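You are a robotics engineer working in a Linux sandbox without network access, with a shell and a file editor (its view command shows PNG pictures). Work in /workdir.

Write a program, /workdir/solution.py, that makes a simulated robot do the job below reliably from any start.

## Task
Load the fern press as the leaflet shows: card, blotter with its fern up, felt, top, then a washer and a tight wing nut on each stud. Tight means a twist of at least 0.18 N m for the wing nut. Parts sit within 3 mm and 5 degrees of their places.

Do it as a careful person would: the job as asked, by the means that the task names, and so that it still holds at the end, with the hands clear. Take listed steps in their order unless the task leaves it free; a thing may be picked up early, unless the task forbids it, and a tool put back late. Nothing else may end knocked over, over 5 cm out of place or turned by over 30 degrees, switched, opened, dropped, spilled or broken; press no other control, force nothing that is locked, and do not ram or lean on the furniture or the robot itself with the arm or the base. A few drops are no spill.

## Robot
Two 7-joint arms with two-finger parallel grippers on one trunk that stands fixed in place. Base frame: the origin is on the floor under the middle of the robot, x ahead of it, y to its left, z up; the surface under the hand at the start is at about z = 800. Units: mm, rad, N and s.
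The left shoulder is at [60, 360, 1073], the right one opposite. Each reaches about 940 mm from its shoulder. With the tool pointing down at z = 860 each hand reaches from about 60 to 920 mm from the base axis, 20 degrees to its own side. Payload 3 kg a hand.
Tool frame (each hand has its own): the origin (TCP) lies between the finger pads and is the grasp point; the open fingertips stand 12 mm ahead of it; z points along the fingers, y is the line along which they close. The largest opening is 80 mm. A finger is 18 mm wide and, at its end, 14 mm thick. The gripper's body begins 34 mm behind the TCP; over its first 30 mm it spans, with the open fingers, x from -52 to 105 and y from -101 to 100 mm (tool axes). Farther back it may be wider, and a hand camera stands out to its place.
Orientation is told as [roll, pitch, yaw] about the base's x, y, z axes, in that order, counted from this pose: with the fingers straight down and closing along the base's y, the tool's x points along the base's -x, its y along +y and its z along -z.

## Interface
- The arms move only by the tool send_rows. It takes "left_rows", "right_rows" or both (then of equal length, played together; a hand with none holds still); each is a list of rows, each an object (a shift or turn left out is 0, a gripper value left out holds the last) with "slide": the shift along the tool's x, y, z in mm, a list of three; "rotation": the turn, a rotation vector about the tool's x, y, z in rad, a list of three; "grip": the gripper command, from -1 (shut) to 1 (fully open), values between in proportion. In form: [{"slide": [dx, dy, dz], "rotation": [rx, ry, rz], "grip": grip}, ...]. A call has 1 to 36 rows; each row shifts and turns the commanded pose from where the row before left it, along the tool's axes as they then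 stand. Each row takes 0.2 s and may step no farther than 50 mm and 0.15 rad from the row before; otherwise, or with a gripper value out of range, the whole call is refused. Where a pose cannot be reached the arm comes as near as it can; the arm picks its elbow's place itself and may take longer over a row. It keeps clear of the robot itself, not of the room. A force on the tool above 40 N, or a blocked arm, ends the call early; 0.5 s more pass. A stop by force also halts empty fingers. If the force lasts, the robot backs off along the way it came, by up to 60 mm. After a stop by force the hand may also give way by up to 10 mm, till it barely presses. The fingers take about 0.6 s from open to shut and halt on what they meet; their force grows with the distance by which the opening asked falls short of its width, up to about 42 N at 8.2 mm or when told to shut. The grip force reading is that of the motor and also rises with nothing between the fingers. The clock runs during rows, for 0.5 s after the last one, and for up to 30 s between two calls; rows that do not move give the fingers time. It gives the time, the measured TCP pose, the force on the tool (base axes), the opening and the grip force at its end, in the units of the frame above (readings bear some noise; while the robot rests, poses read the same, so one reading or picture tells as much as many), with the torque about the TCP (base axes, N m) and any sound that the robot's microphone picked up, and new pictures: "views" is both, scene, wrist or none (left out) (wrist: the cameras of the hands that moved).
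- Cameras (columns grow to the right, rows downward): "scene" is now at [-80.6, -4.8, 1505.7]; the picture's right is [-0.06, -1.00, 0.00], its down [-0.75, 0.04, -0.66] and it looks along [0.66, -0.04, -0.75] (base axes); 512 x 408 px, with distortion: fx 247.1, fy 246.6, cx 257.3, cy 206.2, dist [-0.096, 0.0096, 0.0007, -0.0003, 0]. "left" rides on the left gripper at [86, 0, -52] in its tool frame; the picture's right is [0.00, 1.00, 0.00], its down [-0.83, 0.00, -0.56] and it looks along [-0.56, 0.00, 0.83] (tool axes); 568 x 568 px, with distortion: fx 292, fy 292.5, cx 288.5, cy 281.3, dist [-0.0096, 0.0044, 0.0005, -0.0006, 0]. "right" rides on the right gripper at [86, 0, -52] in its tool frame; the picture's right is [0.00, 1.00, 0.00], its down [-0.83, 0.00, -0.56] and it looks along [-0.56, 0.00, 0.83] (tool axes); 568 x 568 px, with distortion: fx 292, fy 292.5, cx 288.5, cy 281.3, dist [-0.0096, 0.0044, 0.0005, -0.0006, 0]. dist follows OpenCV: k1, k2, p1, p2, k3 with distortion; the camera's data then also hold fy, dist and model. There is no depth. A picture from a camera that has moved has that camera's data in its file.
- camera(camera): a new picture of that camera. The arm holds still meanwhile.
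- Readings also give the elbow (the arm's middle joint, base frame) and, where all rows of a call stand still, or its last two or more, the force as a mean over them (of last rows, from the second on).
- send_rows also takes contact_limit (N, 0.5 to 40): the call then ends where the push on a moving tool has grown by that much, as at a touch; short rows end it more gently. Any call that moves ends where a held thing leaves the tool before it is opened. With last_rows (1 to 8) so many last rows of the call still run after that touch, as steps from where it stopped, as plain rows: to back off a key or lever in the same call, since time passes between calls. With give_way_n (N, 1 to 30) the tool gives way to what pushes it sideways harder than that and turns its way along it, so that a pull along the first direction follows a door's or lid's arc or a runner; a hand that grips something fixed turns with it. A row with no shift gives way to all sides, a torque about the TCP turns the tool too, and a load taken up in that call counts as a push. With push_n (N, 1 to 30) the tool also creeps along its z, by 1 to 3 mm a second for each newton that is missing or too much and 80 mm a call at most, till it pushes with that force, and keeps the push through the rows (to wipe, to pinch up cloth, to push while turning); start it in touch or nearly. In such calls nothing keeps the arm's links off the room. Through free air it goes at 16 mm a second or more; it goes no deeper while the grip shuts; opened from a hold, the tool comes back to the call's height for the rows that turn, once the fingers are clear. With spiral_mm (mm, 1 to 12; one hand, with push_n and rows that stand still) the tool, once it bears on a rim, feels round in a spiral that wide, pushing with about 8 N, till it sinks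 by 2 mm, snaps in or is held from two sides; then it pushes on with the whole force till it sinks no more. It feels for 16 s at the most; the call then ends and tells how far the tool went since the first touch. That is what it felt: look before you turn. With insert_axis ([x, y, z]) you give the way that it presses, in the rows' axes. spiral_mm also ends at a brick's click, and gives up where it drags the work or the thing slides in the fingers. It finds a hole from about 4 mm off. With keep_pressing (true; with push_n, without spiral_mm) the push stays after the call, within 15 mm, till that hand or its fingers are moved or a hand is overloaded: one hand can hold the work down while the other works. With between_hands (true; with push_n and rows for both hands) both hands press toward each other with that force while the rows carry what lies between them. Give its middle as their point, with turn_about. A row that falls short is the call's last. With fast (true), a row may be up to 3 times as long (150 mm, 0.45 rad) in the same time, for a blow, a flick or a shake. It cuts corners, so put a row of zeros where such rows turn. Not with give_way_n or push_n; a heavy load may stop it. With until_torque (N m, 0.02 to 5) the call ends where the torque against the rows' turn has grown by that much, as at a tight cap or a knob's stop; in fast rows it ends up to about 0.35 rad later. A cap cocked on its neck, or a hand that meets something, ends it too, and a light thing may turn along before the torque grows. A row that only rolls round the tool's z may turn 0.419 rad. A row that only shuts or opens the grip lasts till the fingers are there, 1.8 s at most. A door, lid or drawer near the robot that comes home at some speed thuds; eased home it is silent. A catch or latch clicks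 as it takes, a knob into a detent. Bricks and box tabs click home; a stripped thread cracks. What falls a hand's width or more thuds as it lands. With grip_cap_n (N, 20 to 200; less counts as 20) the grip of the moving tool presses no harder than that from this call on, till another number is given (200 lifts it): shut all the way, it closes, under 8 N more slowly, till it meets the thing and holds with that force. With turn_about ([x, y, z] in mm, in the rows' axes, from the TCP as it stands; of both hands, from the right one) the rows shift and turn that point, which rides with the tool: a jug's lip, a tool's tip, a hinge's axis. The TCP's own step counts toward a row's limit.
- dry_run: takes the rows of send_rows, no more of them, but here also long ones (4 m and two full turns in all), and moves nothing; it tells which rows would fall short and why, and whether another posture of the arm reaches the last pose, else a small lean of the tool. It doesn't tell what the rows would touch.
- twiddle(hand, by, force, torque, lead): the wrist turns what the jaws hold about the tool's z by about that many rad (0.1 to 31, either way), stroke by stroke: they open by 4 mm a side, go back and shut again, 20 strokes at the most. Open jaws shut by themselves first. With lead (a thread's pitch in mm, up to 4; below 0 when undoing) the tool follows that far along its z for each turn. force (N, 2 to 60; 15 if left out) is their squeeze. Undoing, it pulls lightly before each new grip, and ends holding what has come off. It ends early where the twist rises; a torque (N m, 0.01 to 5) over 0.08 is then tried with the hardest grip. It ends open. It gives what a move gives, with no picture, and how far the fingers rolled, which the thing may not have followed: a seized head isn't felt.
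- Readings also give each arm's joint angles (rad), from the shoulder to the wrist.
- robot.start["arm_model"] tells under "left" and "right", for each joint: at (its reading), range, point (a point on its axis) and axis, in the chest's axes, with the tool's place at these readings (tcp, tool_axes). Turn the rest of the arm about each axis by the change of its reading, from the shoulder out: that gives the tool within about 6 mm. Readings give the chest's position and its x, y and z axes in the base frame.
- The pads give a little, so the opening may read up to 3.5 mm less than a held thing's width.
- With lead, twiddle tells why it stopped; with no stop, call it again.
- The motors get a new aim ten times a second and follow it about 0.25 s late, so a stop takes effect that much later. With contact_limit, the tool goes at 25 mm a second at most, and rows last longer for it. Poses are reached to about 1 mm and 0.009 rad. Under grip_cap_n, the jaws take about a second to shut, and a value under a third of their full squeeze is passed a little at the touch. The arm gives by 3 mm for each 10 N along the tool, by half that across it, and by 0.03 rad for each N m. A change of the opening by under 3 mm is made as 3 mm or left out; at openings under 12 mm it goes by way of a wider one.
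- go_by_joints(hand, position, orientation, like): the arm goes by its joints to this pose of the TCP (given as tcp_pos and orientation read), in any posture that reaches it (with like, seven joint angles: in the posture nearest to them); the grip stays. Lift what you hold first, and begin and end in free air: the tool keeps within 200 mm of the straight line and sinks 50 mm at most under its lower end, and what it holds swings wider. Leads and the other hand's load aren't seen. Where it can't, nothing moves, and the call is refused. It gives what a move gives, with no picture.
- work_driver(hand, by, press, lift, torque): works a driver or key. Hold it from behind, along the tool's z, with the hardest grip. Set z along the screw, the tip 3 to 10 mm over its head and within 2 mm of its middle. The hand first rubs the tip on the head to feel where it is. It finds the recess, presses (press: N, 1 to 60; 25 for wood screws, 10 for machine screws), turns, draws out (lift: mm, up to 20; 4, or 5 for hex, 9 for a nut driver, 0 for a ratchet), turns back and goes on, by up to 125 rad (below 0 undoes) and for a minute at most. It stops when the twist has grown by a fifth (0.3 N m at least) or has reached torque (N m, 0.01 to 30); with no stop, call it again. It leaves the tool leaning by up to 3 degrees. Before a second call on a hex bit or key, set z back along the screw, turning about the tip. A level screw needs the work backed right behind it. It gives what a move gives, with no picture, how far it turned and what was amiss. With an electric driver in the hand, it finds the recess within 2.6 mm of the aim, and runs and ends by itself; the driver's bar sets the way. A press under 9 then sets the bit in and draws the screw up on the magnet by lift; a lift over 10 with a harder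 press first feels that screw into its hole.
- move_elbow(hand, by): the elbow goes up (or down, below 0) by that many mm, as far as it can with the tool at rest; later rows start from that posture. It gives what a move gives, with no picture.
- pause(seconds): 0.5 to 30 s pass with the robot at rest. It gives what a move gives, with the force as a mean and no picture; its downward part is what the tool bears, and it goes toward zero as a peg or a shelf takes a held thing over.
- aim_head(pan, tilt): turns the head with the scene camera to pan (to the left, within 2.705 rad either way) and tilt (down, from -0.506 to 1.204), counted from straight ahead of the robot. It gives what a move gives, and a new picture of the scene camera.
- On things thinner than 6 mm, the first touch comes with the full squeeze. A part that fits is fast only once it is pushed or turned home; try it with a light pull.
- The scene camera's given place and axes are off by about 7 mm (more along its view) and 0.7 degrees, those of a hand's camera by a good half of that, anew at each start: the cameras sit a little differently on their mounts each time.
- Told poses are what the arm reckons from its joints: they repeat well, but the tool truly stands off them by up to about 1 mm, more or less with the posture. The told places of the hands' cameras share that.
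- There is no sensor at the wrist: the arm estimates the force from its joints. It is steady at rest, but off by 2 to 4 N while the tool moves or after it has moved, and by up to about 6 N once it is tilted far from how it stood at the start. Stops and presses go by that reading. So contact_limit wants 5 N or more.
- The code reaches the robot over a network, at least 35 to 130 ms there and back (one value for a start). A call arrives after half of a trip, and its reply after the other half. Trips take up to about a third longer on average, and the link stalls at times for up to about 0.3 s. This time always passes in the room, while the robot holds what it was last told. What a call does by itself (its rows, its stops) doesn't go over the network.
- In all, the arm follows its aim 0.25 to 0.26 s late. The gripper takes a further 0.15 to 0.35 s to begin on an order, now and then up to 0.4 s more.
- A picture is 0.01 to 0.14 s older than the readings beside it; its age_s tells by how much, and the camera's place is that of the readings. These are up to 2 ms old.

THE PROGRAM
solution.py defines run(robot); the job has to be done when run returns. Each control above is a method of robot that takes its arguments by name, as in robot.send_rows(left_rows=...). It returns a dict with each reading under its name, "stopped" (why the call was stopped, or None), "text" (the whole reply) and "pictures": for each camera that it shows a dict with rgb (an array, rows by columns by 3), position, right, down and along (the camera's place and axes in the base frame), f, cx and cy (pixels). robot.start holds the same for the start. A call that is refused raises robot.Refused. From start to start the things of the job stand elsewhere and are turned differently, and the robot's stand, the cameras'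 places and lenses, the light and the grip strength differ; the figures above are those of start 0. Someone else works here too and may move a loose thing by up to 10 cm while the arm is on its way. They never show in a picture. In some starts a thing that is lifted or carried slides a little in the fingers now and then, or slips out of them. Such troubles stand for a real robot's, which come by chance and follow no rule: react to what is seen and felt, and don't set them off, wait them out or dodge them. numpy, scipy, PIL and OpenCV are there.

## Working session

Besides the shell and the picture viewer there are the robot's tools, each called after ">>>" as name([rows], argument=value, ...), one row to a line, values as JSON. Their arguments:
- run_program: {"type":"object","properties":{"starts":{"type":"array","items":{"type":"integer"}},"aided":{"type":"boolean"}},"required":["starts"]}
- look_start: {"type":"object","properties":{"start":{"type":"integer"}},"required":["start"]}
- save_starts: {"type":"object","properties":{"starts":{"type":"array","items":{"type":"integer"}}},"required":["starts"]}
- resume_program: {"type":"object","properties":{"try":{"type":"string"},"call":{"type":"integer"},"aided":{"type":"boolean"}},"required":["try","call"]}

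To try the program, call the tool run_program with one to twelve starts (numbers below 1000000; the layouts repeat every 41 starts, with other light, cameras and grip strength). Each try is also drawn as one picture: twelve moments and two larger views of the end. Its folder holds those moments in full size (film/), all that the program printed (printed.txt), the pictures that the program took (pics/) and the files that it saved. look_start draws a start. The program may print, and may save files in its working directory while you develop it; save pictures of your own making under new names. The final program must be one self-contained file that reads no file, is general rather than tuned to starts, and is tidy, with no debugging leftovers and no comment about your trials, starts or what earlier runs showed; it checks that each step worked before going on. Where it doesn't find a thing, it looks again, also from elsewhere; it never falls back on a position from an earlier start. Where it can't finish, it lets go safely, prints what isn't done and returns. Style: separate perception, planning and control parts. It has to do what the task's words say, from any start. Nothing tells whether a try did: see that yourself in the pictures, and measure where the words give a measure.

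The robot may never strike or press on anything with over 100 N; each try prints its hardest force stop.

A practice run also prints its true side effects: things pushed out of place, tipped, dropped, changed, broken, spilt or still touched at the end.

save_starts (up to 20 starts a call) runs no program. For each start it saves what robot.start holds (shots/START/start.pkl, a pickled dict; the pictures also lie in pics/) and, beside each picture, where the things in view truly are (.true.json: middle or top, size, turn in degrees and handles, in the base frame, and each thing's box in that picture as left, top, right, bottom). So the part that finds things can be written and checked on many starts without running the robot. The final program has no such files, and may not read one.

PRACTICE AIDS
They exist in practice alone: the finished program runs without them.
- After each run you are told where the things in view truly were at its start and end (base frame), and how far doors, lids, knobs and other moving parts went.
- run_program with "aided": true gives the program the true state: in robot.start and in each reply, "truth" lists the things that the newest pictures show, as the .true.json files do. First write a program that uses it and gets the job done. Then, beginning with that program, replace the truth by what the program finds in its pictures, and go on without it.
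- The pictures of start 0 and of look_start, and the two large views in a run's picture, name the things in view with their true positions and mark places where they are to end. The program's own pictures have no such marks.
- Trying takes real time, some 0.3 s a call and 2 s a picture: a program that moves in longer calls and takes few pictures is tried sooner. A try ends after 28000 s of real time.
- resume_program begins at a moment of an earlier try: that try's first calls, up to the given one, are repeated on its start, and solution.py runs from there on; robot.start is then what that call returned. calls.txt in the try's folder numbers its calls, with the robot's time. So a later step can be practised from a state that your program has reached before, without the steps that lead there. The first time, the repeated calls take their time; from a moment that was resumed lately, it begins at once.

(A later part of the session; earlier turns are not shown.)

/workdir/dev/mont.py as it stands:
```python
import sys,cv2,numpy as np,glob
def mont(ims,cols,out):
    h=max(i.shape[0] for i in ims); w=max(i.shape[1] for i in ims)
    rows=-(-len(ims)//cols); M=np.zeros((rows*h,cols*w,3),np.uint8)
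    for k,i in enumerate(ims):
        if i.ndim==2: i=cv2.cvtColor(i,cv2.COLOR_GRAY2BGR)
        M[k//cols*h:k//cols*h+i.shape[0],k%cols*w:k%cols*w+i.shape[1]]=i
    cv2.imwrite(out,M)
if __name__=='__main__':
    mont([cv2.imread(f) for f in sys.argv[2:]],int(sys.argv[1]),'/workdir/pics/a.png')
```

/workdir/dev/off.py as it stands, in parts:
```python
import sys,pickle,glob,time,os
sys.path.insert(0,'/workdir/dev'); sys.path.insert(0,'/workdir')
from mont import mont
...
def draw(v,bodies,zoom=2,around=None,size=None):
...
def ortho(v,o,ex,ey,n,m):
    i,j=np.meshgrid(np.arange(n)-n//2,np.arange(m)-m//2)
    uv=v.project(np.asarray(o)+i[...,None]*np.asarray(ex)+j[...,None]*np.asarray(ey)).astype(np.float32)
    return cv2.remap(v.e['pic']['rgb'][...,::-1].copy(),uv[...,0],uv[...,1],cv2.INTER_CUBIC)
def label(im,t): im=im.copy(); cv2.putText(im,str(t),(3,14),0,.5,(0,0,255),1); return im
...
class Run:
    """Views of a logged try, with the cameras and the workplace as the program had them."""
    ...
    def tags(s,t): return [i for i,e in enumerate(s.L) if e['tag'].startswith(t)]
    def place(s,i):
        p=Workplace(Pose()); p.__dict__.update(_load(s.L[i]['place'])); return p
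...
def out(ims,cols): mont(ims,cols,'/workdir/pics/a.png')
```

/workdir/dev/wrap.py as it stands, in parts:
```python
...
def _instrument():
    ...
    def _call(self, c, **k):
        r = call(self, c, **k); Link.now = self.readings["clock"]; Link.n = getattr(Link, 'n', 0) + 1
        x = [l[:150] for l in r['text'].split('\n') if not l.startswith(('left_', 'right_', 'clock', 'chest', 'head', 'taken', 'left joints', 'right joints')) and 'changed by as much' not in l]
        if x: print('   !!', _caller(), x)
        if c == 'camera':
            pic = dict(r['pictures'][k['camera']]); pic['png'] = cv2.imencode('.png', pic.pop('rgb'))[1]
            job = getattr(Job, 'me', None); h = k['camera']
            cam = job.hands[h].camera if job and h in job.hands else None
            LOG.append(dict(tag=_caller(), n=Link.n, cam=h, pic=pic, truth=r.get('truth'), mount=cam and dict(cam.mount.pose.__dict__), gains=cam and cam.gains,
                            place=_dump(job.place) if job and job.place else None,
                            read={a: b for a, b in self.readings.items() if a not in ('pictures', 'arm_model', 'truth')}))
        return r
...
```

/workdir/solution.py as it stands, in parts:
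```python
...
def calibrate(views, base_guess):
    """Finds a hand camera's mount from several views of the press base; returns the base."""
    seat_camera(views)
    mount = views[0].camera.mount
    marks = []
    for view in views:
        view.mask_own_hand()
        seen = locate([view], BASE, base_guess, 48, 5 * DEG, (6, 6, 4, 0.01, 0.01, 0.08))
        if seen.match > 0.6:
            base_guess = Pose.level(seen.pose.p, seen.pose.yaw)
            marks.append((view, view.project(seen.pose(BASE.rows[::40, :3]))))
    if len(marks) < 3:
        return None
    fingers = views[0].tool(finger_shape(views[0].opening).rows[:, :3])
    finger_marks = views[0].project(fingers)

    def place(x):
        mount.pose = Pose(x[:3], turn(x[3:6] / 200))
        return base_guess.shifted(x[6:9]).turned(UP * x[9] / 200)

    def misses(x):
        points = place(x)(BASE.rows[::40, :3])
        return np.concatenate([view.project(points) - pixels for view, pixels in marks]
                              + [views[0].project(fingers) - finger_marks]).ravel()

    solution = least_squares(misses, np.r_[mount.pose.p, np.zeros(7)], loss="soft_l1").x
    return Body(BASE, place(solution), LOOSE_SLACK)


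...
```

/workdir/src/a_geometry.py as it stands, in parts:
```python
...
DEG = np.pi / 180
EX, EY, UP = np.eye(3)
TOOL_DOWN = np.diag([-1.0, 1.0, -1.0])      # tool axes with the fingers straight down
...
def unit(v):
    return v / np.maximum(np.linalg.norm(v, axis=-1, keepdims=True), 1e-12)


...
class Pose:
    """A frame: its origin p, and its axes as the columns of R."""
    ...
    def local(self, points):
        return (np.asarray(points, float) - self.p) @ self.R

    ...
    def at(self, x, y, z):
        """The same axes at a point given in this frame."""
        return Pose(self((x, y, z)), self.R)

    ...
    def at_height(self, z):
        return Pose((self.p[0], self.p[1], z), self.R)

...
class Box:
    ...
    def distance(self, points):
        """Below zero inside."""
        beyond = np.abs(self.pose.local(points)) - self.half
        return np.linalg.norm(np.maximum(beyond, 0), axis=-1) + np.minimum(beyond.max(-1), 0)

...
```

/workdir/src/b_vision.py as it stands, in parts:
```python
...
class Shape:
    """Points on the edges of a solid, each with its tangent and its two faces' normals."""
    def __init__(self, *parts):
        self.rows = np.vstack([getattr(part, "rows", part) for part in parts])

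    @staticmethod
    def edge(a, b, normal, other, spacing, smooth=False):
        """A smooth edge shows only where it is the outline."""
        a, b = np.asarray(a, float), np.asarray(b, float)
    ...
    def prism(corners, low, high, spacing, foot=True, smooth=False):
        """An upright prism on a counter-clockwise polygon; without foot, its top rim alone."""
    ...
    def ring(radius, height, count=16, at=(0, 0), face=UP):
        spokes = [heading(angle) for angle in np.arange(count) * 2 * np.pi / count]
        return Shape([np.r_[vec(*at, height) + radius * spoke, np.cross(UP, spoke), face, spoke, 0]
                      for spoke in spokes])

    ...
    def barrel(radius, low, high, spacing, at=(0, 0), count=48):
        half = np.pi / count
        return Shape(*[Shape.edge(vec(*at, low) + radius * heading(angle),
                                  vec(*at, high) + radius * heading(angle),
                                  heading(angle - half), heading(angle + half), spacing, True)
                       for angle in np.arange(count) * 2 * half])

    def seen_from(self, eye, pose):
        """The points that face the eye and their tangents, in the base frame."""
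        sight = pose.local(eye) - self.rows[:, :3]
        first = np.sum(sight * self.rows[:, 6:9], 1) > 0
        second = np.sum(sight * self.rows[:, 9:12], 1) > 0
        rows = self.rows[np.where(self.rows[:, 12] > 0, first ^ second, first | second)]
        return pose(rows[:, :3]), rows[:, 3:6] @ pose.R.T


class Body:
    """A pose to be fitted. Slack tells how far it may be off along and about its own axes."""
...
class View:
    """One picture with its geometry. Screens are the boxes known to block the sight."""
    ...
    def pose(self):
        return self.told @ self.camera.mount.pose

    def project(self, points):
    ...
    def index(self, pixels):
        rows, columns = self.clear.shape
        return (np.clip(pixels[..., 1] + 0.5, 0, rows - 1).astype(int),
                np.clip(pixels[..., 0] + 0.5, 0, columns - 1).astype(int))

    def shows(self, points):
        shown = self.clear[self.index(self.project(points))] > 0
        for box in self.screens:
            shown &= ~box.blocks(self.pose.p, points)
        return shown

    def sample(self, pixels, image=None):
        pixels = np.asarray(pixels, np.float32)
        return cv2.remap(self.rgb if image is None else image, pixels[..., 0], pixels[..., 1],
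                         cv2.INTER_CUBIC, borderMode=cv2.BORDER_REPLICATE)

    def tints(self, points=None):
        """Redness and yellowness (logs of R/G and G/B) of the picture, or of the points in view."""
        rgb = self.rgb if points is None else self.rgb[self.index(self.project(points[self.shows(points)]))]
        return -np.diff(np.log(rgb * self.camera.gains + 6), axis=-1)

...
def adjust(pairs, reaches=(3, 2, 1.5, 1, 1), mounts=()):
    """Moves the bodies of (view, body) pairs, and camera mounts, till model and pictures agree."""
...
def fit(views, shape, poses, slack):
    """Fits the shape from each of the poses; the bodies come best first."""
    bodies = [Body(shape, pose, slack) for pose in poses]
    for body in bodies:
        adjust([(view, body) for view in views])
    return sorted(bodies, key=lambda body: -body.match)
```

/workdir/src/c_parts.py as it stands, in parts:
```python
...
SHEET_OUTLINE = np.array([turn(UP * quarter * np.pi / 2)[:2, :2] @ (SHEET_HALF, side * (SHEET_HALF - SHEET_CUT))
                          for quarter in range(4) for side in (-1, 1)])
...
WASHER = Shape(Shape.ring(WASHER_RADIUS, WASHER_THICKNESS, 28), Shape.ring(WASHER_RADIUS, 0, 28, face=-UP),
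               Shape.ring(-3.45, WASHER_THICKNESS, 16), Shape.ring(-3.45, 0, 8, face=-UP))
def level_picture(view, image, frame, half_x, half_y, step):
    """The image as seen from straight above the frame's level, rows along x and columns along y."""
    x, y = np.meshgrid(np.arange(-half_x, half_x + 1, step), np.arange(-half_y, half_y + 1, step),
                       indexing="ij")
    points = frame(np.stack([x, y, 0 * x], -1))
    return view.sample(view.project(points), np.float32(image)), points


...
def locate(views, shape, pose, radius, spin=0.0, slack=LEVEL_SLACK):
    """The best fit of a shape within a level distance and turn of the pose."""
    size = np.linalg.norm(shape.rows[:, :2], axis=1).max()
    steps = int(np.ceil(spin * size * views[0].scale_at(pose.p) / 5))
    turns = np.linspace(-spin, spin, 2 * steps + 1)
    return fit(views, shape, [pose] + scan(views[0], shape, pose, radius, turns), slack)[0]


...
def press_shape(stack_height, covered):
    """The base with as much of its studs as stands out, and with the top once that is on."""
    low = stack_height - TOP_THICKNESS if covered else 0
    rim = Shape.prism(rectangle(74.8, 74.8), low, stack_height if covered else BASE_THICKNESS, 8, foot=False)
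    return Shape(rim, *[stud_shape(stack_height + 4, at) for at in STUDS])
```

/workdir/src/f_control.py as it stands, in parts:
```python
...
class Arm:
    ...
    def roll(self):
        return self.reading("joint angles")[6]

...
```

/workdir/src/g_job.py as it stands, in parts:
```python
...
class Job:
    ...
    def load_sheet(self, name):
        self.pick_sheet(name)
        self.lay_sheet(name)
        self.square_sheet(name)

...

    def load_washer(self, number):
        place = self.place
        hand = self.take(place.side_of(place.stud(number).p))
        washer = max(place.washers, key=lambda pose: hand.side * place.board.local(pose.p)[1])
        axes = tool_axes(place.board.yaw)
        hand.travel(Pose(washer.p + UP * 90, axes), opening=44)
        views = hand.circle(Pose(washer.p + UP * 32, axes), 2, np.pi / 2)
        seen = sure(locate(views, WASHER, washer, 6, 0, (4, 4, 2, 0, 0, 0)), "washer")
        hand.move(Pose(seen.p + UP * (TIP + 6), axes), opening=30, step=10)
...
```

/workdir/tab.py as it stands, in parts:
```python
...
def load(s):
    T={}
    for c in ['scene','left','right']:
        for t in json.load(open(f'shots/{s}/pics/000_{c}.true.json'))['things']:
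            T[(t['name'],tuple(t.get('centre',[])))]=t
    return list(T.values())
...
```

View /workdir/pics/a.png

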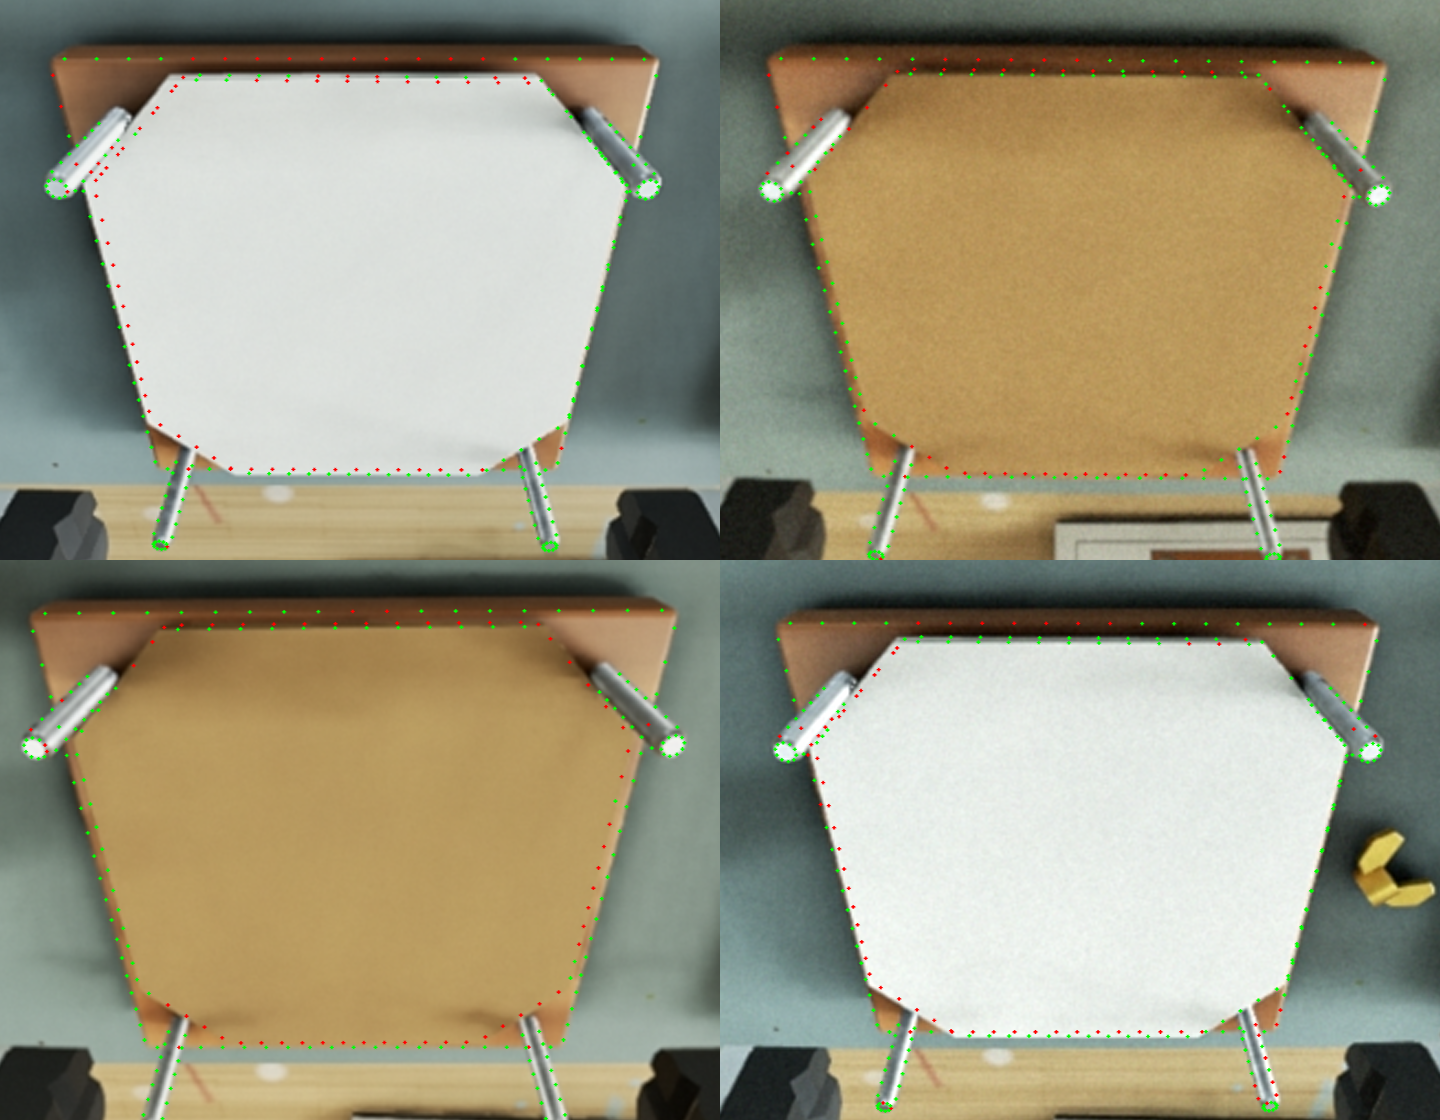

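```bash
cd /workdir; sed -i "s/'taken', 'left joints'/'stops so far', 'taken', 'left joints'/" dev/wrap.py
cat > /tmp/a.py <<'E'
import sys; sys.path.insert(0,'/workdir/dev')
from off import *
import off
def mk(G):
  def edges_near(self, points, tangents, reach):
        pixels = self.project(points)
        along = unit(self.project(points + 0.05 * tangents) - pixels)
        normals = along[:, ::-1] * (-1, 1)
        steps = np.arange(-np.ceil(4 * reach) - 3, np.ceil(4 * reach) + 4) / 2
        line = pixels[:, None] + normals[:, None] * steps[:, None]
        colours = np.maximum(sum(self.sample(line + along[:, None] * aside) for aside in (-1, 0, 1)) / 3,1)
        level=colours.mean(1,keepdims=True)+4
        colours=level/G*(colours/level)**G
        slope = np.linalg.norm(colours[:, 2:] - colours[:, :-2], axis=2)
        before, middle, after, steps = slope[:, :-2], slope[:, 1:-1], slope[:, 2:], steps[2:-2]
        clearness = middle / (middle + 10) * ((middle > before) & (middle >= after) & (middle > 3))
        best = np.arange(len(points)), np.argmax(clearness * np.exp(-0.5 * (steps / reach) ** 2), 1)
        bend = np.minimum(before[best] - 2 * middle[best] + after[best], -1e-6)
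        fine = np.clip((before[best] - after[best]) / bend, -1, 1) / 4
        return normals, steps[best[1]] + fine, clearness[best]
  return edges_near
R={s:Run(f'023_start{s}') for s in (0,3,16,19,23,30,39)}
for G in (1,2.2,3,4):
    View.edges_near=mk(G); zs=[]; W=[]
    for s,r in R.items():
        for i in r.tags('square_sheet'):
            p=r.place(i)
            if len(p.stack)!=1: continue
            v=r[i]; b=locate([v],press_shape(p.stack_height,False),p.base,8,.05,(6,6,3,0,0,.08))
            l=locate([v],Shape.prism(SHEET_OUTLINE,0,0,7,foot=False),b.pose.at(0,0,24.1),5,0,(6,6,4,0,0,.08))
            zs.append((b.pose.local(l.pose.p)[2]-24.1,l.match,b.match,b.pose.p[2]-809.3))
        t=r.tags('load_washer')
        for k in range(0,len(t),5):
            i=t[k+1]; v=r[i]; w=locate([v,r[i-1]],WASHER,Pose(v.tool((0,0,32))),4,0,(4,4,2,0,0,0)); o=[]
            for j in (i+1,i+4):
                v=r[j]; b=Body(WASHER,v.tool@Pose((0,0,12),TOOL_DOWN),(2,.5,2,.01,.2,0),True); adjust([(v,b)]); o+=[*v.tool.local(b.pose.p),b.match]
            if b.match>.5: W.append(o+[w.match])
    print(G,'blotter dz,match,base match,z',np.mean(zs,0),np.std(zs,0),'\n  washer',np.mean(W,0),np.std(W,0))
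E
python3 /tmp/a.py
```

```text
1 blotter dz,match,base match,z [1.57 0.98 0.79 0.28] [0.2  0.02 0.03 0.22] 
  washer [-1.27  0.07 12.59  0.91 -0.78  0.12 12.17  0.86  0.86] [0.5  0.2  0.27 0.03 0.76 0.49 0.39 0.12 0.07]
2.2 blotter dz,match,base match,z [1.22 0.99 0.71 0.04] [0.34 0.02 0.05 0.28] 
  washer [-0.85  0.08 12.23  0.85 -0.51  0.14 11.97  0.83  0.85] [0.38 0.19 0.31 0.05 0.6  0.48 0.21 0.09 0.06]
3 blotter dz,match,base match,z [ 1.02  0.99  0.67 -0.02] [0.33 0.01 0.06 0.22] 
  washer [-0.59  0.08 12.01  0.82 -0.45  0.14 11.96  0.82  0.82] [0.35 0.17 0.34 0.04 0.61 0.46 0.23 0.09 0.06]
4 blotter dz,match,base match,z [ 0.91  0.99  0.64 -0.15] [0.39 0.01 0.07 0.34] 
  washer [-0.35  0.06 11.84  0.78 -0.39  0.13 11.98  0.81  0.77] [0.4  0.15 0.31 0.05 0.53 0.43 0.23 0.05 0.06]
```

```bash
cd /workdir; cat > src/c_xnuts.py <<'E'


BOSS_RADIUS, BOSS_HEIGHT, NUT_HEIGHT, WING_SPAN, WING_THICKNESS = 7.0, 9.0, 19.0, 34.0, 3.0
WING = np.array([(6.9, 2.0), (13, 5.5), (17, 12.5), (16, 18.5), (13, 19), (7.5, 13.5), (5.5, 9)])


def nut_shape():
    """A wing nut: its origin under the boss, z along its bore and x along its wings."""
    wing = Shape.prism(WING, -WING_THICKNESS / 2, WING_THICKNESS / 2, 2.0, smooth=True).rows
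    wing = wing[(wing[:, 0] > BOSS_RADIUS) | (wing[:, 1] > BOSS_HEIGHT)]
    wings = [np.c_[(wing[:, :12].reshape(-1, 3) @ np.array([side * EX, UP, EY])).reshape(-1, 12), wing[:, 12]]
             for side in (-1, 1)]
    return Shape(*wings, Shape.barrel(BOSS_RADIUS, 0, BOSS_HEIGHT, 2.0),
                 Shape.ring(BOSS_RADIUS, BOSS_HEIGHT, 22), Shape.ring(BOSS_RADIUS, 0, 22, face=-UP))


def nut_distance(points):
    """How far points in a nut's frame are outside it, roughly; below zero inside."""
    x, y, z = np.moveaxis(points, -1, 0)
    boss = np.maximum(np.hypot(x, y) - BOSS_RADIUS, np.abs(z - BOSS_HEIGHT / 2) - BOSS_HEIGHT / 2)
    wing = np.abs(y) - WING_THICKNESS / 2
    for corner, along in zip(WING, unit(np.roll(WING, -1, 0) - WING)):
        wing = np.maximum(wing, (np.abs(x) - corner[0]) * along[1] - (z - corner[1]) * along[0])
    return np.minimum(boss, wing)


NUT = nut_shape()
NUT.distance = nut_distance
NUT_POINTS = np.array(list(itertools.product(np.arange(-15, 16, 2.5), (-5.5, 0, 5.5), np.arange(1, 19, 2.3))))
NUT_POINTS = NUT_POINTS[nut_distance(NUT_POINTS) < -0.3]
NUT_MIDDLE = NUT_POINTS.mean(0)


def brass_map(view):
    """From 0 to 1, how much each pixel looks like brass: yellow without wood's red, or glinting."""
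    red, yellow = np.moveaxis(view.tints(), -1, 0)
    green = view.rgb[..., 1]
    glint = np.clip(green / (cv2.medianBlur(np.uint8(green / 2), 51) * 2.0 + 6) - 1.3, 0, 0.4)
    brass = (yellow * (1 + 2 * glint) - 1.5 * np.abs(red) - 0.26) / 0.2
    return np.float32(np.clip(brass, 0, 1) * (red > -0.1))


def brass_spots(view, level, area):
    """Places on a level, within an area (a box), where a nut's worth of brass shows."""
    brass, points = level_picture(view, brass_map(view) * view.clear, area.pose.at_height(level),
                                  *area.half[:2], 1.5)
    amount = cv2.GaussianBlur(brass, (0, 0), 7)
    peaks = (amount == ndimage.maximum_filter(amount, 17)) & (amount > 0.08)
    return list(points[peaks][np.argsort(-amount[peaks])])


def fit_nut(views, near):
    """A nut's pose from views on several sides: first by its outlines, then by its edges."""
    ticks = np.arange(-32, 33.0)
    grid = near + np.stack(np.meshgrid(ticks, ticks, ticks, indexing="ij"), -1)
    filled = np.mean([cv2.GaussianBlur(brass_map(view), (0, 0), 1.0)[view.index(view.project(grid))]
                      for view in views], 0) ** 2

    def fill(points):
        cells = np.clip(np.round(points - grid[0, 0, 0]), 0, len(ticks) - 1).astype(int)
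        return filled[tuple(np.moveaxis(cells, -1, 0))].mean(-1)

    middle = near
    for _ in range(5):
        weights = filled ** 3 * (np.linalg.norm(grid - middle, axis=-1) < 20) + 1e-12
        middle = np.average(grid.reshape(-1, 3), 0, weights.ravel())
    turns = Rotation.random(3000, random_state=0).as_matrix()
    clouds = (NUT_POINTS - NUT_MIDDLE) @ turns.transpose(0, 2, 1) + middle
    likely = np.argsort(-fill(clouds))[:150]
    shifts = np.array(list(itertools.product(np.arange(-3, 3.1, 1.5), repeat=3)))
    scores = fill(clouds[likely, None] + shifts[:, None])
    poses = []
    for k in np.argsort(-scores.max(1)):
        pose = Pose(middle + shifts[scores[k].argmax()], turns[likely[k]]).at(*-NUT_MIDDLE)
        if len(poses) < 8 and all(abs(pose.R[:, 0] @ old.R[:, 0]) + pose.R[:, 2] @ old.R[:, 2] < 1.93
                                  for old in poses):
            poses.append(pose)
    slack = (3, 3, 3, 0.2, 0.2, 0.2)
    bodies = fit(views, NUT, [body.pose for body in fit(views, NUT, poses, slack)[:4]], slack)
    for body in bodies:
        body.match *= min(1, fill(body.pose(NUT_POINTS)) / 0.7)
    return max(bodies, key=lambda body: body.match)
E
python3 - <<'E'
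p='src/b_vision.py'; s=open(p).read()
s=s.replace('''for part in parts])

    @staticmethod
    def edge''','''for part in parts])
        self.distance = None            # from points to the solid, for shapes that hide their own edges

    @staticmethod
    def edge''')
s=s.replace('''first ^ second, first | second)]
''','''first ^ second, first | second)]
        if self.distance:
            rays = unit(pose.local(eye) - rows[:, :3]) * np.arange(1.0, 24, 1.5)[:, None, None]
            rows = rows[self.distance(rows[:, :3] + rays).min(0) > -0.3]
''')
open(p,'w').write(s)
E
cat > dev/n1.py <<'E'
from off import *
res=[]
for n in sorted(glob.glob('/workdir/runs/02[23]_*')):
    n=n.split('/')[-1]; r=Run(n); t=r.tags('nut'); o=[]
    for k in range(0,len(t)-2,3):
        vs=[r[i] for i in t[k:k+3]]; t0=time.time(); b=fit_nut(vs,r.L[t[k]]['spot'])
        res.append((n,t[k],b.pose.__dict__,b.match)); o.append(f"{b.pose((0,0,9.5)).round().astype(int)} t{b.pose.tilt/DEG:.0f} r{np.arcsin(b.pose.R[2,0])/DEG:.0f} m{b.match:.2f}")
    print(n[9:],*o,round(time.time()-t0,1))
pickle.dump(res,open('/tmp/nuts.pkl','wb'))
ims=[]
for n,i,P,m in sorted(res,key=lambda x:-x[3])[:14]:
    r=Run(n); P=Pose(**P)
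    v=max((r[j] for j in range(i,i+3)),key=lambda v:abs(unit(P.local(v.pose.p))[1])); sg=np.sign(P.local(v.pose.p)[1])
    im=ortho(v,P((0,1.5*sg,10)),P.R[:,0]/25,-P.R[:,2]/25,1001,601).astype(np.float32)
    g=np.hypot(cv2.Sobel(cv2.GaussianBlur(im,(0,0),3),-1,1,0),cv2.Sobel(cv2.GaussianBlur(im,(0,0),3),-1,0,1)).sum(2); ims.append(g/g.mean())
g=np.mean(ims,0); g=g+g[:,::-1]; im=cv2.cvtColor(np.uint8(g/g.max()*255),cv2.COLOR_GRAY2BGR)
for x in range(-20,21,5): cv2.line(im,(500+25*x,0),(500+25*x,600),(255,100,0),1)
for z in range(0,21,5): cv2.line(im,(0,550-25*z),(1000,550-25*z),(255,100,0),1)
cv2.polylines(im,[np.int32(np.c_[500+25*WING[:,0],550-25*WING[:,1]])],True,(0,0,255),1); cv2.imwrite('/workdir/pics/a.png',im)
E
cd dev; python3 n1.py
```

```text
14 [439 163 817] t90 r0 m0.69 [369 -24 807] t121 r7 m0.67 [ 382 -136  817] t90 r-0 m0.80 [ 479 -118  817] t91 r0 m0.72 0.4
4 [543 113 816] t90 r17 m0.71 [486 -88 817] t91 r1 m0.89 [ 507 -136  817] t90 r-1 m0.87 [ 564 -224  817] t90 r1 m0.86 0.4
0 [371 114 807] t89 r20 m0.79 [430 170 818] t2 r-1 m0.75 [ 498 -213  817] t90 r0 m0.79 0.4
12 [422  30 810] t134 r22 m0.63 [434  95 816] t90 r-17 m0.81 [ 433 -239  815] t117 r50 m0.38 0.5
16 [385  41 817] t90 r3 m0.74 [583 153 817] t90 r-1 m0.70 [387  41 816] t90 r-0 m0.76 [ 493 -110  816] t91 r-0 m0.77 [ 377 -268  803] t47 r-27 m0.42 0.5
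19 [480 119 819] t1 r-0 m0.89 [480 209 819] t1 r1 m0.85 [ 521 -248  816] t90 r-18 m0.86 [ 663 -178  816] t90 r-18 m0.79 0.4
23 [479 160 820] t1 r1 m0.82 [513  17 817] t91 r-17 m0.72 [ 479 -310  816] t91 r-17 m0.88 [ 424 -411  807] t76 r-35 m0.72 0.4
3 [273 137 810] t105 r29 m0.70 [330 260 819] t1 r0 m0.84 [ 294 -163  816] t90 r2 m0.70 [ 370 -216  816] t88 r1 m0.75 0.4
30 [380 159 819] t1 r0 m0.88 [421  24 817] t91 r0 m0.80 [ 333 -282  814] t138 r21 m0.88 [ 390 -330  816] t91 r-0 m0.79 0.4
32 [280 -52 816] t90 r0 m0.78 [330 210 818] t0 r-0 m0.84 [280 -52 816] t90 r1 m0.75 [ 304 -247  816] t90 r0 m0.76 0.5
37 [319 -26 816] t90 r1 m0.77 0.6
39 [623  -3 816] t90 r17 m0.72 [ 490 -264  816] t90 r-20 m0.83 [ 570 -265  817] t90 r-17 m0.88 0.5
```

View /workdir/pics/a.png

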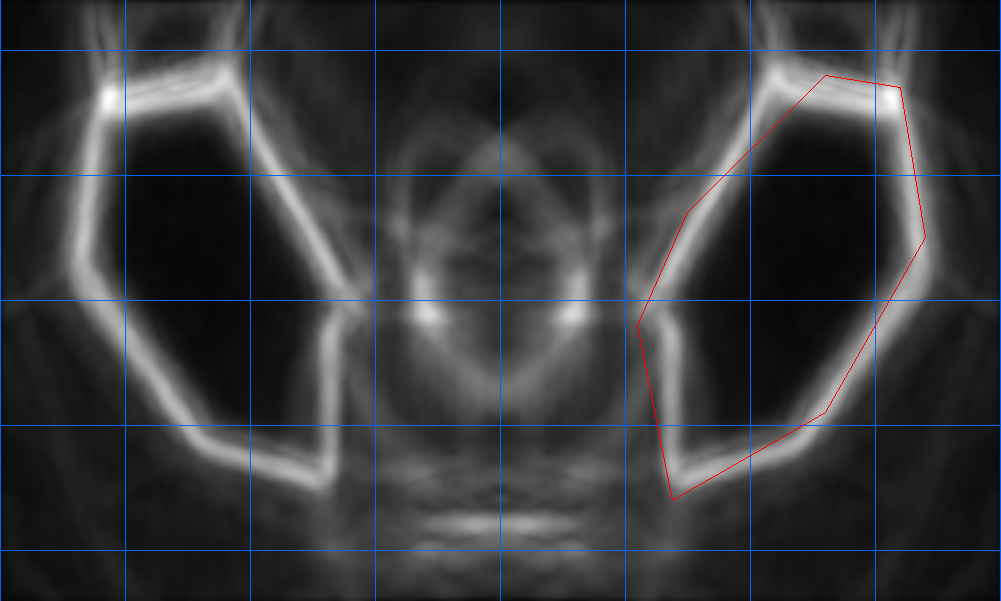

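```bash
cd /workdir; sed -i 's/^WING = .*/WING = np.array([(6, 2), (12, 4), (17, 11), (16, 18), (11, 19), (6, 10)], float)/' src/c_xnuts.py
cat > /tmp/a.py <<'E'
import sys; sys.path.insert(0,'/workdir/dev')
from off import *
import off
res=pickle.load(open('/tmp/nuts.pkl','rb')); good=[]
for n,i,P,m in sorted(res,key=lambda x:-x[3])[:16]:
    r=Run(n); good.append(([r[j] for j in range(i,i+3)],Pose(**P)))
for H,Rr in ((8.5,7),(9,7),(9.5,7),(10,7),(9,6.7),(9,7.3)):
    off.BOSS_HEIGHT,off.BOSS_RADIUS=H,Rr; S=nut_shape(); S.distance=nut_distance
    print(H,Rr,np.mean([fit(vs,S,[P],(3,3,3,.2,.2,.2))[0].match for vs,P in good]).round(3))
off.BOSS_HEIGHT,off.BOSS_RADIUS=9,7
ims=[]
for n,i,P,m in sorted(res,key=lambda x:x[3])[:3]:
    r=Run(n); vs=[r[j] for j in range(i,i+3)]; b=fit_nut(vs,r.L[i]['spot'])
    for v in vs:
        ims.append(label(draw(v,[b],2,r.L[i]['spot'],(220,220)),round(b.match,2)))
        v.e['pic']['rgb']=np.uint8(np.dstack([brass_map(v)*255]*3)); ims.append(draw(v,[],2,r.L[i]['spot'],(220,220)))
out(ims,6)
E
python3 /tmp/a.py
```

```text
8.5 7 0.878
9 7 0.899
9.5 7 0.886
10 7 0.847
9 6.7 0.887
9 7.3 0.878
```

View /workdir/pics/a.png

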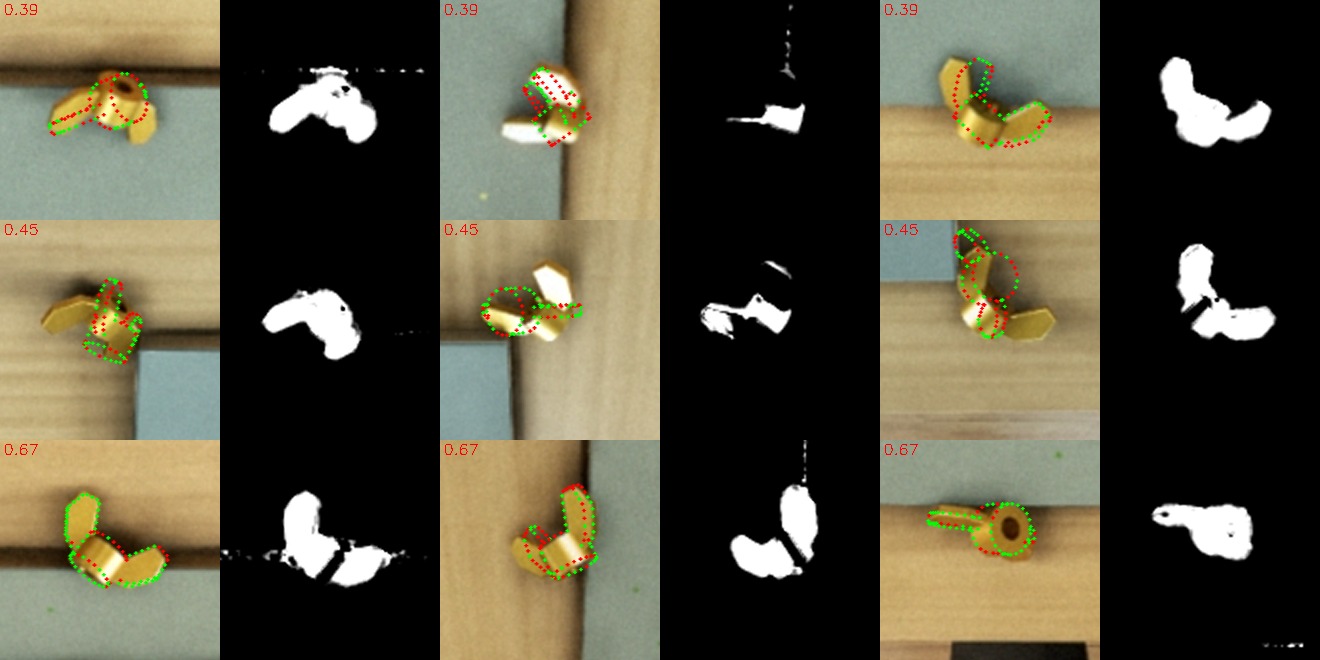

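```bash
cd /workdir; python3 - <<'E'
p='src/c_xnuts.py'; s=open(p).read()
a=s.index("def brass_map"); b=s.index("def brass_spots")
s=s[:a]+'''def brass_map(view, glare=False):
    """From 0 to 1, how much each pixel looks like brass: yellow without wood's red, or glaring."""
    red, yellow = np.moveaxis(view.tints(), -1, 0)
    brass = (yellow - 1.5 * np.abs(red) - 0.26) / 0.2
    if glare:
        green = view.rgb[..., 1] + 6
        ground = cv2.morphologyEx(cv2.GaussianBlur(green, (0, 0), 1), cv2.MORPH_OPEN, np.ones((27, 27)))
        brass = np.maximum(brass, (green / ground - 1.25) / 0.15 * (red < 0.15) * (green > 150))
    return np.float32(np.clip(brass, 0, 1) * (red > -0.15))


'''+s[b:]
s=s.replace("cv2.GaussianBlur(brass_map(view), (0, 0), 1.0)","cv2.GaussianBlur(brass_map(view, True), (0, 0), 1)")
open(p,'w').write(s)
E
cd dev; sed -i '/^ims=\[\]/,$d' n1.py; python3 n1.py | grep -o "t[0-9]* r[-0-9]* m[.0-9]*" | sort -t m -k2 | head -8 | tr '\n' '|'; cd ..; echo
for r in 017 018 019 020 021; do echo == $r; sed -E -e 's/ q \[.*//' -e 's/miss \[[^]]*\]//' -e 's/ +/ /g' runs/${r}_start4/out.txt | grep "stroke\|twiddle\|hold\|!!" | tail -9 | cut -c1-200; done; grep -n "def body" -A22 runs/020_start4/solution.py | cut -c1-250 | tail -22
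```

```text
t120 r14 m0.68|t117 r-1 m0.69|t106 r29 m0.70|t90 r20 m0.71|t88 r17 m0.73|t90 r1 m0.73|t1 r1 m0.75|t90 r-0 m0.75|
== 017
== 018
 !! send_rows ['stopped in row 1 (right hand): the held thing left the tool; the commanded pose is now the measured one']
== 019
 !! send_rows ["stopped in row 11 (right hand): the force on the tool changed by as much as was asked; the commanded pose now lies on the row's line, as far along as the tool got"]
 !! twiddle ['fingers rolled: 3.002', 'strokes: 2']
463s/465 twiddle 143 [616.6 60.2 870.2] F [ 2.9 -2.4 -0.4] T 0.0 op 22.3 RF [-1.5 2.8 5.7] ('wing nut', [617, 59, 861], 167, 0) ('ress top', [677, -1, 854], -90, 0)
== 020
 !! twiddle ['fingers rolled: 3.456', 'strokes: 6', 'stopped: the twist at the wrist rose to the torque asked for']
 twiddle 50 418.9 right [616. 59.6 870. ] F [-2.1 1.2 0.1] T [-0.02 -0.29 -0.03] op 22.1
 !! twiddle ['fingers rolled: 2.234', 'strokes: 3', 'stopped: the twist at the wrist rose to the torque asked for']
 twiddle -56 437.6 right [615.5 59.2 869.9] F [-1.2 0.9 0.5] T [ 0.06 -0.13 -0.07] op 21.4
 !! twiddle ['fingers rolled: 3.613', 'strokes: 5']
 twiddle 87 503.1 right [617.5 53.4 871.2] F [0.2 2.5 1.9] T [-0.13 -0.02 -0.12] op 41.6
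== 021
['stopped', 'text', 'clock', 'left_tcp_pos', 'left_orientation', 'left_ft_force', 'left_mean force', 'left_torque', 'left_opening', 'left_gripper_force', 'left_joint angles', 'left_elbow', 'right_tcp_
 !! twiddle ['fingers rolled: 6.912', 'strokes: 7']
 twiddle -60 536.0 left [618.8 60. 870.1] F [ 1.5 -3. 0.4] T [ 0.17 0.1 -0.06] op 41.2
 !! twiddle ['fingers rolled: 0.035', 'strokes: 2', 'stopped: the twist at the wrist rose to the torque asked for']
 twiddle -66 549.1 left [617.9 60. 870.9] F [ 1.2 -3.4 2. ] T [ 0.24 0.11 -0.02] op 20.7
 !! twiddle ['fingers rolled: 0.035', 'strokes: 2', 'stopped: the twist at the wrist rose to the torque asked for']
 twiddle -72 561.4 left [617.4 60.9 871.7] F [ 1.9 -3.8 1.3] T [ 0.34 0.18 -0.01] op 21.4
327:def body(link,rec):
328-    a=min((Arm(link,n) for n in('left','right')),key=lambda a:flat_distance(a.pose.p,(616,59)))
329-    for t in (.2,.3,.5):
330-        r=link.call('twiddle',hand=a.name,by=14,torque=t,lead=1); st(a,f'twiddle {swing_and_yaw(a.pose.R)[1]/DEG:.0f} {link.readings["clock"]}'); rec.pic(a.name); rec.pic('scene')
```

```bash
cd /workdir; for r in 017 018 019; do echo == $r; sed -E -e 's/ q \[.*//' -e 's/miss \[[^]]*\]//' -e 's/ +/ /g' -e "s/[]['(),]//g" -e 's/wing nut/N/; s/ress top/T/; s/ess base/B/' runs/${r}_start4/out.txt | tail -n +2 | tail -22 | cut -c1-130; done; sed -n '/^def body/,$p' runs/019_start4/solution.py | cut -c1-260
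```

```text
== 017
 push right 616.9 59.3 870.5 F -6.8 0.2 14.2 T -0.44 -0.22 0.06 op 12.8
388s/16 123 616.9 59.4 870.4 F -6.4 -3.3 13.6 T 0.09 op 12.8 N 617 59 863 123 0 T 677 -1 856 -90 0
389s/21 111 617. 59.5 870.2 F -6.2 -3. 12.2 T 0.03 op 12.8 N 617 59 863 111 0 T 677 -1 856 -90 0
390s/27 99 617. 59.7 870.1 F -5.4 -3. 14.2 T 0.06 op 12.8 N 617 59 863 99 0 T 678 -1 856 -90 0
390s/32 87 617. 59.7 870.  F -3.3 0.2 12.4 T -0.01 op 12.8 N 617 59 863 88 0 T 678 -1 856 -90 0
391s/38 75 617.1 59.8 869.9 F -3.4 -1.3 12.4 T 0.06 op 12.8 N 617 59 863 76 0 T 678 -1 856 -90 0
392s/43 63 617.1 59.8 869.8 F -4.4 -0.8 11.9 T 0.03 op 12.8 N 617 59 863 64 0 T 678 -1 856 -90 0
393s/50 51 617.3 59.7 869.6 F -2. -2.4 11.  T 0.02 op 12.8 N 617 59 863 53 0 T 678 -1 856 -90 0
394s/55 39 617.3 59.7 869.5 F -2.9 0.1 11.5 T 0.07 op 12.8 N 617 59 863 41 0 T 678 -1 856 -90 0
395s/60 27 617.4 59.7 869.4 F -2.7 0.5 9.9 T 0.08 op 12.8 N 617 59 863 29 0 T 678 -1 855 -90 0
396s/67 15 617.4 59.7 869.3 F -0.4 -0.3 10.6 T -0.06 op 12.8 N 617 59 863 18 0 T 678 -1 855 -90 0
397s/72 3 617.4 59.6 869.2 F -1.2 1.1 10.7 T 0.06 op 12.8 N 617 59 863 7 0 T 678 -1 855 -90 0
398s/78 -9 617.4 59.6 869.1 F -2.6 0.6 10.3 T 0.13 op 12.8 N 617 59 863 -5 0 T 678 -1 855 -90 0
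399s/84 -21 617.4 59.6 869.1 F -0.8 1.1 10.5 T 0.07 op 12.8 N 617 59 863 -17 0 T 678 -1 855 -90 0
400s/90 -33 617.1 59.5 869.  F -2.8 1.4 10.2 T 0.13 op 12.8 N 617 59 863 -28 0 T 678 -1 855 -90 0
401s/96 -45 617.1 59.5 869.  F -3.7 -1.1 9.9 T 0.1 op 12.8 N 617 59 863 -40 0 T 678 -1 855 -90 0
402s/102 -57 617.1 59.4 868.9 F -5.5 -4.3 10.4 T 0.05 op 12.8 N 617 59 863 -51 0 T 678 -1 855 -90 0
403s/109 -69 617.1 59.4 868.9 F -4.4 -1.1 10.2 T 0.04 op 12.8 N 617 59 863 -63 0 T 678 -1 855 -90 0
404s/115 -81 617.1 59.4 868.8 F -3.7 2.1 10.3 T 0.11 op 12.6 N 617 59 863 -74 0 T 678 -1 855 -90 0
== 018
 push right 616.8 59.5 866.5 F -6.7 -3.1 13.7 T  0.03 -0.38 -0.06 op 12.8
434s/160 113 616.7 59. 865.7 F -5.3 -0.1 11.3 T 0.06 op 12.2
434s/164 93 616.3 59.1 865.6 F -5.7 -0.3 13.1 T 0.12 op 12.2
435s/168 73 615.9 59.1 865.6 F -9.4 -1.5 14.  T 0.07 op 12.2 N 616 60 862 95 0 T 673 -3 856 -93 1
436s/172 53 615.6 59.3 865.6 F -8.4 -2.1 12.5 T 0.12 op 12.2
437s/175 34 616.5 59.9 865.4 F -5.4 0.8 10.7 T 0.19 op 12.4
438s/180 13 618.1 60.2 865.3 F -1.2 1. 10.7 T 0.22 op 12.4 N 619 60 862 40 0 T 640 -22 855 -120 0
439s/184 -5 618.4 59.7 865.3 F -1. -0.6 12.  T 1.29 op 15.7
439s/189 -25 619.4 58.6 865.4 F  1.1 -1. 9.7 T 1.0 op 15.8
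440s/195 -46 618.9 58.8 865.4 F -4.5 -4.5 10.7 T 0.47 op 13.1 N 619 58 862 -16 0 T 564 -6 855 -176 0
 grip right 615.3 59.5 867.9 F 1.8 0. 0.  T -0.08 -0.07 0.02 op 12.4
 push right 615.1 60. 866.5 F -2.5 -2.6 13.  T -0.11 -0.19 -0.1  op 12.4
452s/271 143 615.9 61.4 865.5 F -2.7 -2.9 13.2 T -0.03 op 12.6
452s/276 124 616.9 61.5 865.5 F  2.4 1.1 12.4 T 0.68 op 13.7
453s/282 104 616.8 61.3 865.1 F  1.5 -1.3 9.1 T 0.66 op 19.1 N 620 58 862 -30 0 T 551 10 857 169 1
454s/287 84 616.4 64.7 865.1 F 3.2 8.3 8.4 T 0.49 op 21.4
455s/291 63 616.8 64.4 865.1 F 4.3 7.6 9.8 T 0.2 op 22.1
 !! send_rows stopped in row 1 right hand: the held thing left the tool; the commanded pose is now the measured one
456s/301 43 615.9 61.8 865.3 F -1.2 0. 0.6 T 0.01 op 0.0 N 605 49 862 -29 0 T 536 1 857 169 1
457s/307 22 616.4 62.5 865.8 F 1.3 1.6 2.6 T 0.04 op 0.0
458s/315 3 618.7 61.4 866.3 F 5.8 3.3 0.7 T 0.07 op 0.0
459s/323 -18 618.2 60.2 866.2 F 5.9 1.8 1.  T 0.08 op 0.0 N 599 49 863 -19 1 T 530 0 858 170 2
== 019
424s/197 -125 616.6 59.2 870.3 F  1. -5.3 0.6 T 0.02 op 12.4 RF -1.3 2.4 6.2 N 617 59 863 -125 0 T 678 -1 855 -90 0
425s/205 -145 616.6 59.3 870.2 F -0.6 -3.3 0.6 T 0.0 op 12.6 RF -1.3 2.4 6.  N 617 59 862 -144 0 T 678 -1 855 -90 0
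426s/213 -165 616.6 59.4 870.1 F -2.1 -3.3 1.7 T 0.08 op 12.6 RF -1.2 2.4 6.  N 617 59 862 -164 0 T 678 -1 855 -90 0
427s/222 175 616.6 59.4 870.1 F -1.4 -5.7 0.7 T 0.05 op 12.4 RF -1.2 2.4 5.8 N 617 59 862 176 0 T 678 -1 855 -90 0
428s/232 155 616.7 59.6 870.  F  0.3 -4.3 -0.5 T -0.01 op 12.6 RF -1.2 2.4 6.  N 617 59 862 156 0 T 678 -1 855 -90 0
429s/242 135 616.7 59.5 870.1 F  1.5 -2.8 0.6 T 0.06 op 12.4 RF -1.2 2.4 6.1 N 617 59 862 136 0 T 678 -1 855 -90 0
430s/253 open 135 616.5 59.5 870.2 F  1.2 -2.9 0.6 T 0.04 op 45.5 RF -1.2 2.4 6.  N 617 59 862 136 0 T 678 -1 855 -90 0
435s/294 back -45 616.5 59.1 870.6 F  1.7 -4.5 -1.2 T 0.06 op 45.5 RF -0.9 3.6 5.9 N 617 59 862 136 0 T 678 -1 855 -90 0
437s/311 grip -45 616.7 59.6 870.7 F -0.8 -3.4 0.1 T 0.05 op 12.6 RF -0.9 3.5 5.8 N 617 59 862 136 0 T 678 -1 855 -90 0
438s/319 -65 616.7 59.5 870.6 F  2.5 -5.4 0.9 T -0.03 op 12.6 RF -0.9 3.5 5.8 N 617 59 862 116 0 T 678 -1 855 -90 0
439s/325 -85 616.9 59.6 870.5 F  2.4 -3.9 -0.4 T 0.09 op 12.6 RF -0.9 3.5 5.8 N 617 59 862 96 0 T 678 -1 855 -90 0
440s/331 -105 616.9 59.6 870.4 F -1.3 -2.5 1.6 T 0.04 op 12.4 RF -0.7 3.5 5.8 N 617 59 862 76 0 T 678 -1 855 -90 0
441s/337 -125 617. 59.6 870.4 F  2.4 -2.7 1.9 T 0.04 op 12.6 RF -0.9 3.6 6.1 N 617 59 862 56 0 T 677 -1 855 -90 0
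442s/343 -145 617. 59.5 870.3 F  0.6 -4.2 1.1 T 0.09 op 12.6 RF -0.9 3.4 6.1 N 617 59 862 36 0 T 677 -1 855 -90 0
443s/349 -165 617.1 59.4 870.2 F  2.7 -4.3 1.2 T 0.09 op 12.6 RF -0.9 3.5 6.  N 617 59 862 16 0 T 677 -1 855 -90 0
444s/355 175 617.1 59.2 870.  F  0.9 -2.9 -0.2 T 0.04 op 12.6 RF -0.9 3.5 5.9 N 617 59 862 -4 0 T 677 -1 855 -90 0
445s/360 155 617.1 59.1 869.9 F  2.5 -2.5 0.1 T 0.05 op 12.6 RF -0.9 3.5 6.  N 617 59 862 -24 0 T 677 -1 855 -90 0
447s/370 135 617. 59. 869.9 F  0. -5.8 2.2 T -0.02 op 12.6 RF -1. 3.5 6.1 N 617 59 862 -44 0 T 677 -1 855 -90 0
449s/380 open 135 616.7 59.1 870.7 F  1.8 -3.9 2.3 T -0.01 op 45.5 RF -1. 3.4 6.  N 617 59 862 -44 0 T 677 -1 855 -90 0
454s/405 back -45 617.4 59.8 870.6 F  2. -2. 1. T 0.06 op 45.5 RF -1.4 2.9 6.1 N 617 59 862 -44 0 T 677 -1 855 -90 0
 !! twiddle fingers rolled: 3.002 strokes: 2
463s/465 twiddle 143 616.6 60.2 870.2 F  2.9 -2.4 -0.4 T 0.0 op 22.3 RF -1.5 2.8 5.7 N 617 59 861 167 0 T 677 -1 854 -90 0
def body(link,rec):
    R=Arm(link,'right'); a=Arm(link,'left'); c_=a.name; p=vec(616.6,59,871)
    def tz(): return a.reading('torque')[2]
    def say(t):
        rec.merge(link.readings.get('truth') or [])
        rec.say(f'{t} {swing_and_yaw(a.pose.R)[1]/DEG:.0f} {a.pose.p} F {a.force} T {tz()} op {a.opening} RF {R.force}','nut','press top',near=p)
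    ax=tool_axes(-90*DEG,65*DEG,-90*DEG); f=Pose(vec(677,-63,851.5+8.2)-ax[:,2]*TIP,ax)
    R.move(R.aim.at_height(950),f.at_height(950),f.shifted(UP*5),opening=0); R.probe(f.shifted(-UP*5)); st(R,'touch'); R.play([R.aim.shifted(-UP*2.5)]); st(R,'press')
    a.move(Pose(p,tool_axes(-45*DEG)).at_height(1000),Pose(p+UP*40,tool_axes(-45*DEG)),opening=46); rec.pic('scene'); rec.pic(c_); a.move(Pose(p,tool_axes(-45*DEG)),step=10); say('there')
    for k in range(3):
        a.grip(0); say('grip')
        for i in range(1,10):
            r=a.play([a.aim.turned(-UP*10*DEG),a.aim.turned(-UP*20*DEG)],until_torque=.6); say('')
            if r: break
        a.grip(46); say('open')
        if r: break
        a.move(Pose(p,tool_axes(-45*DEG))); say('back')
    r=link.call('twiddle',hand='left',by=3,torque=.3,lead=1); say('twiddle')
```

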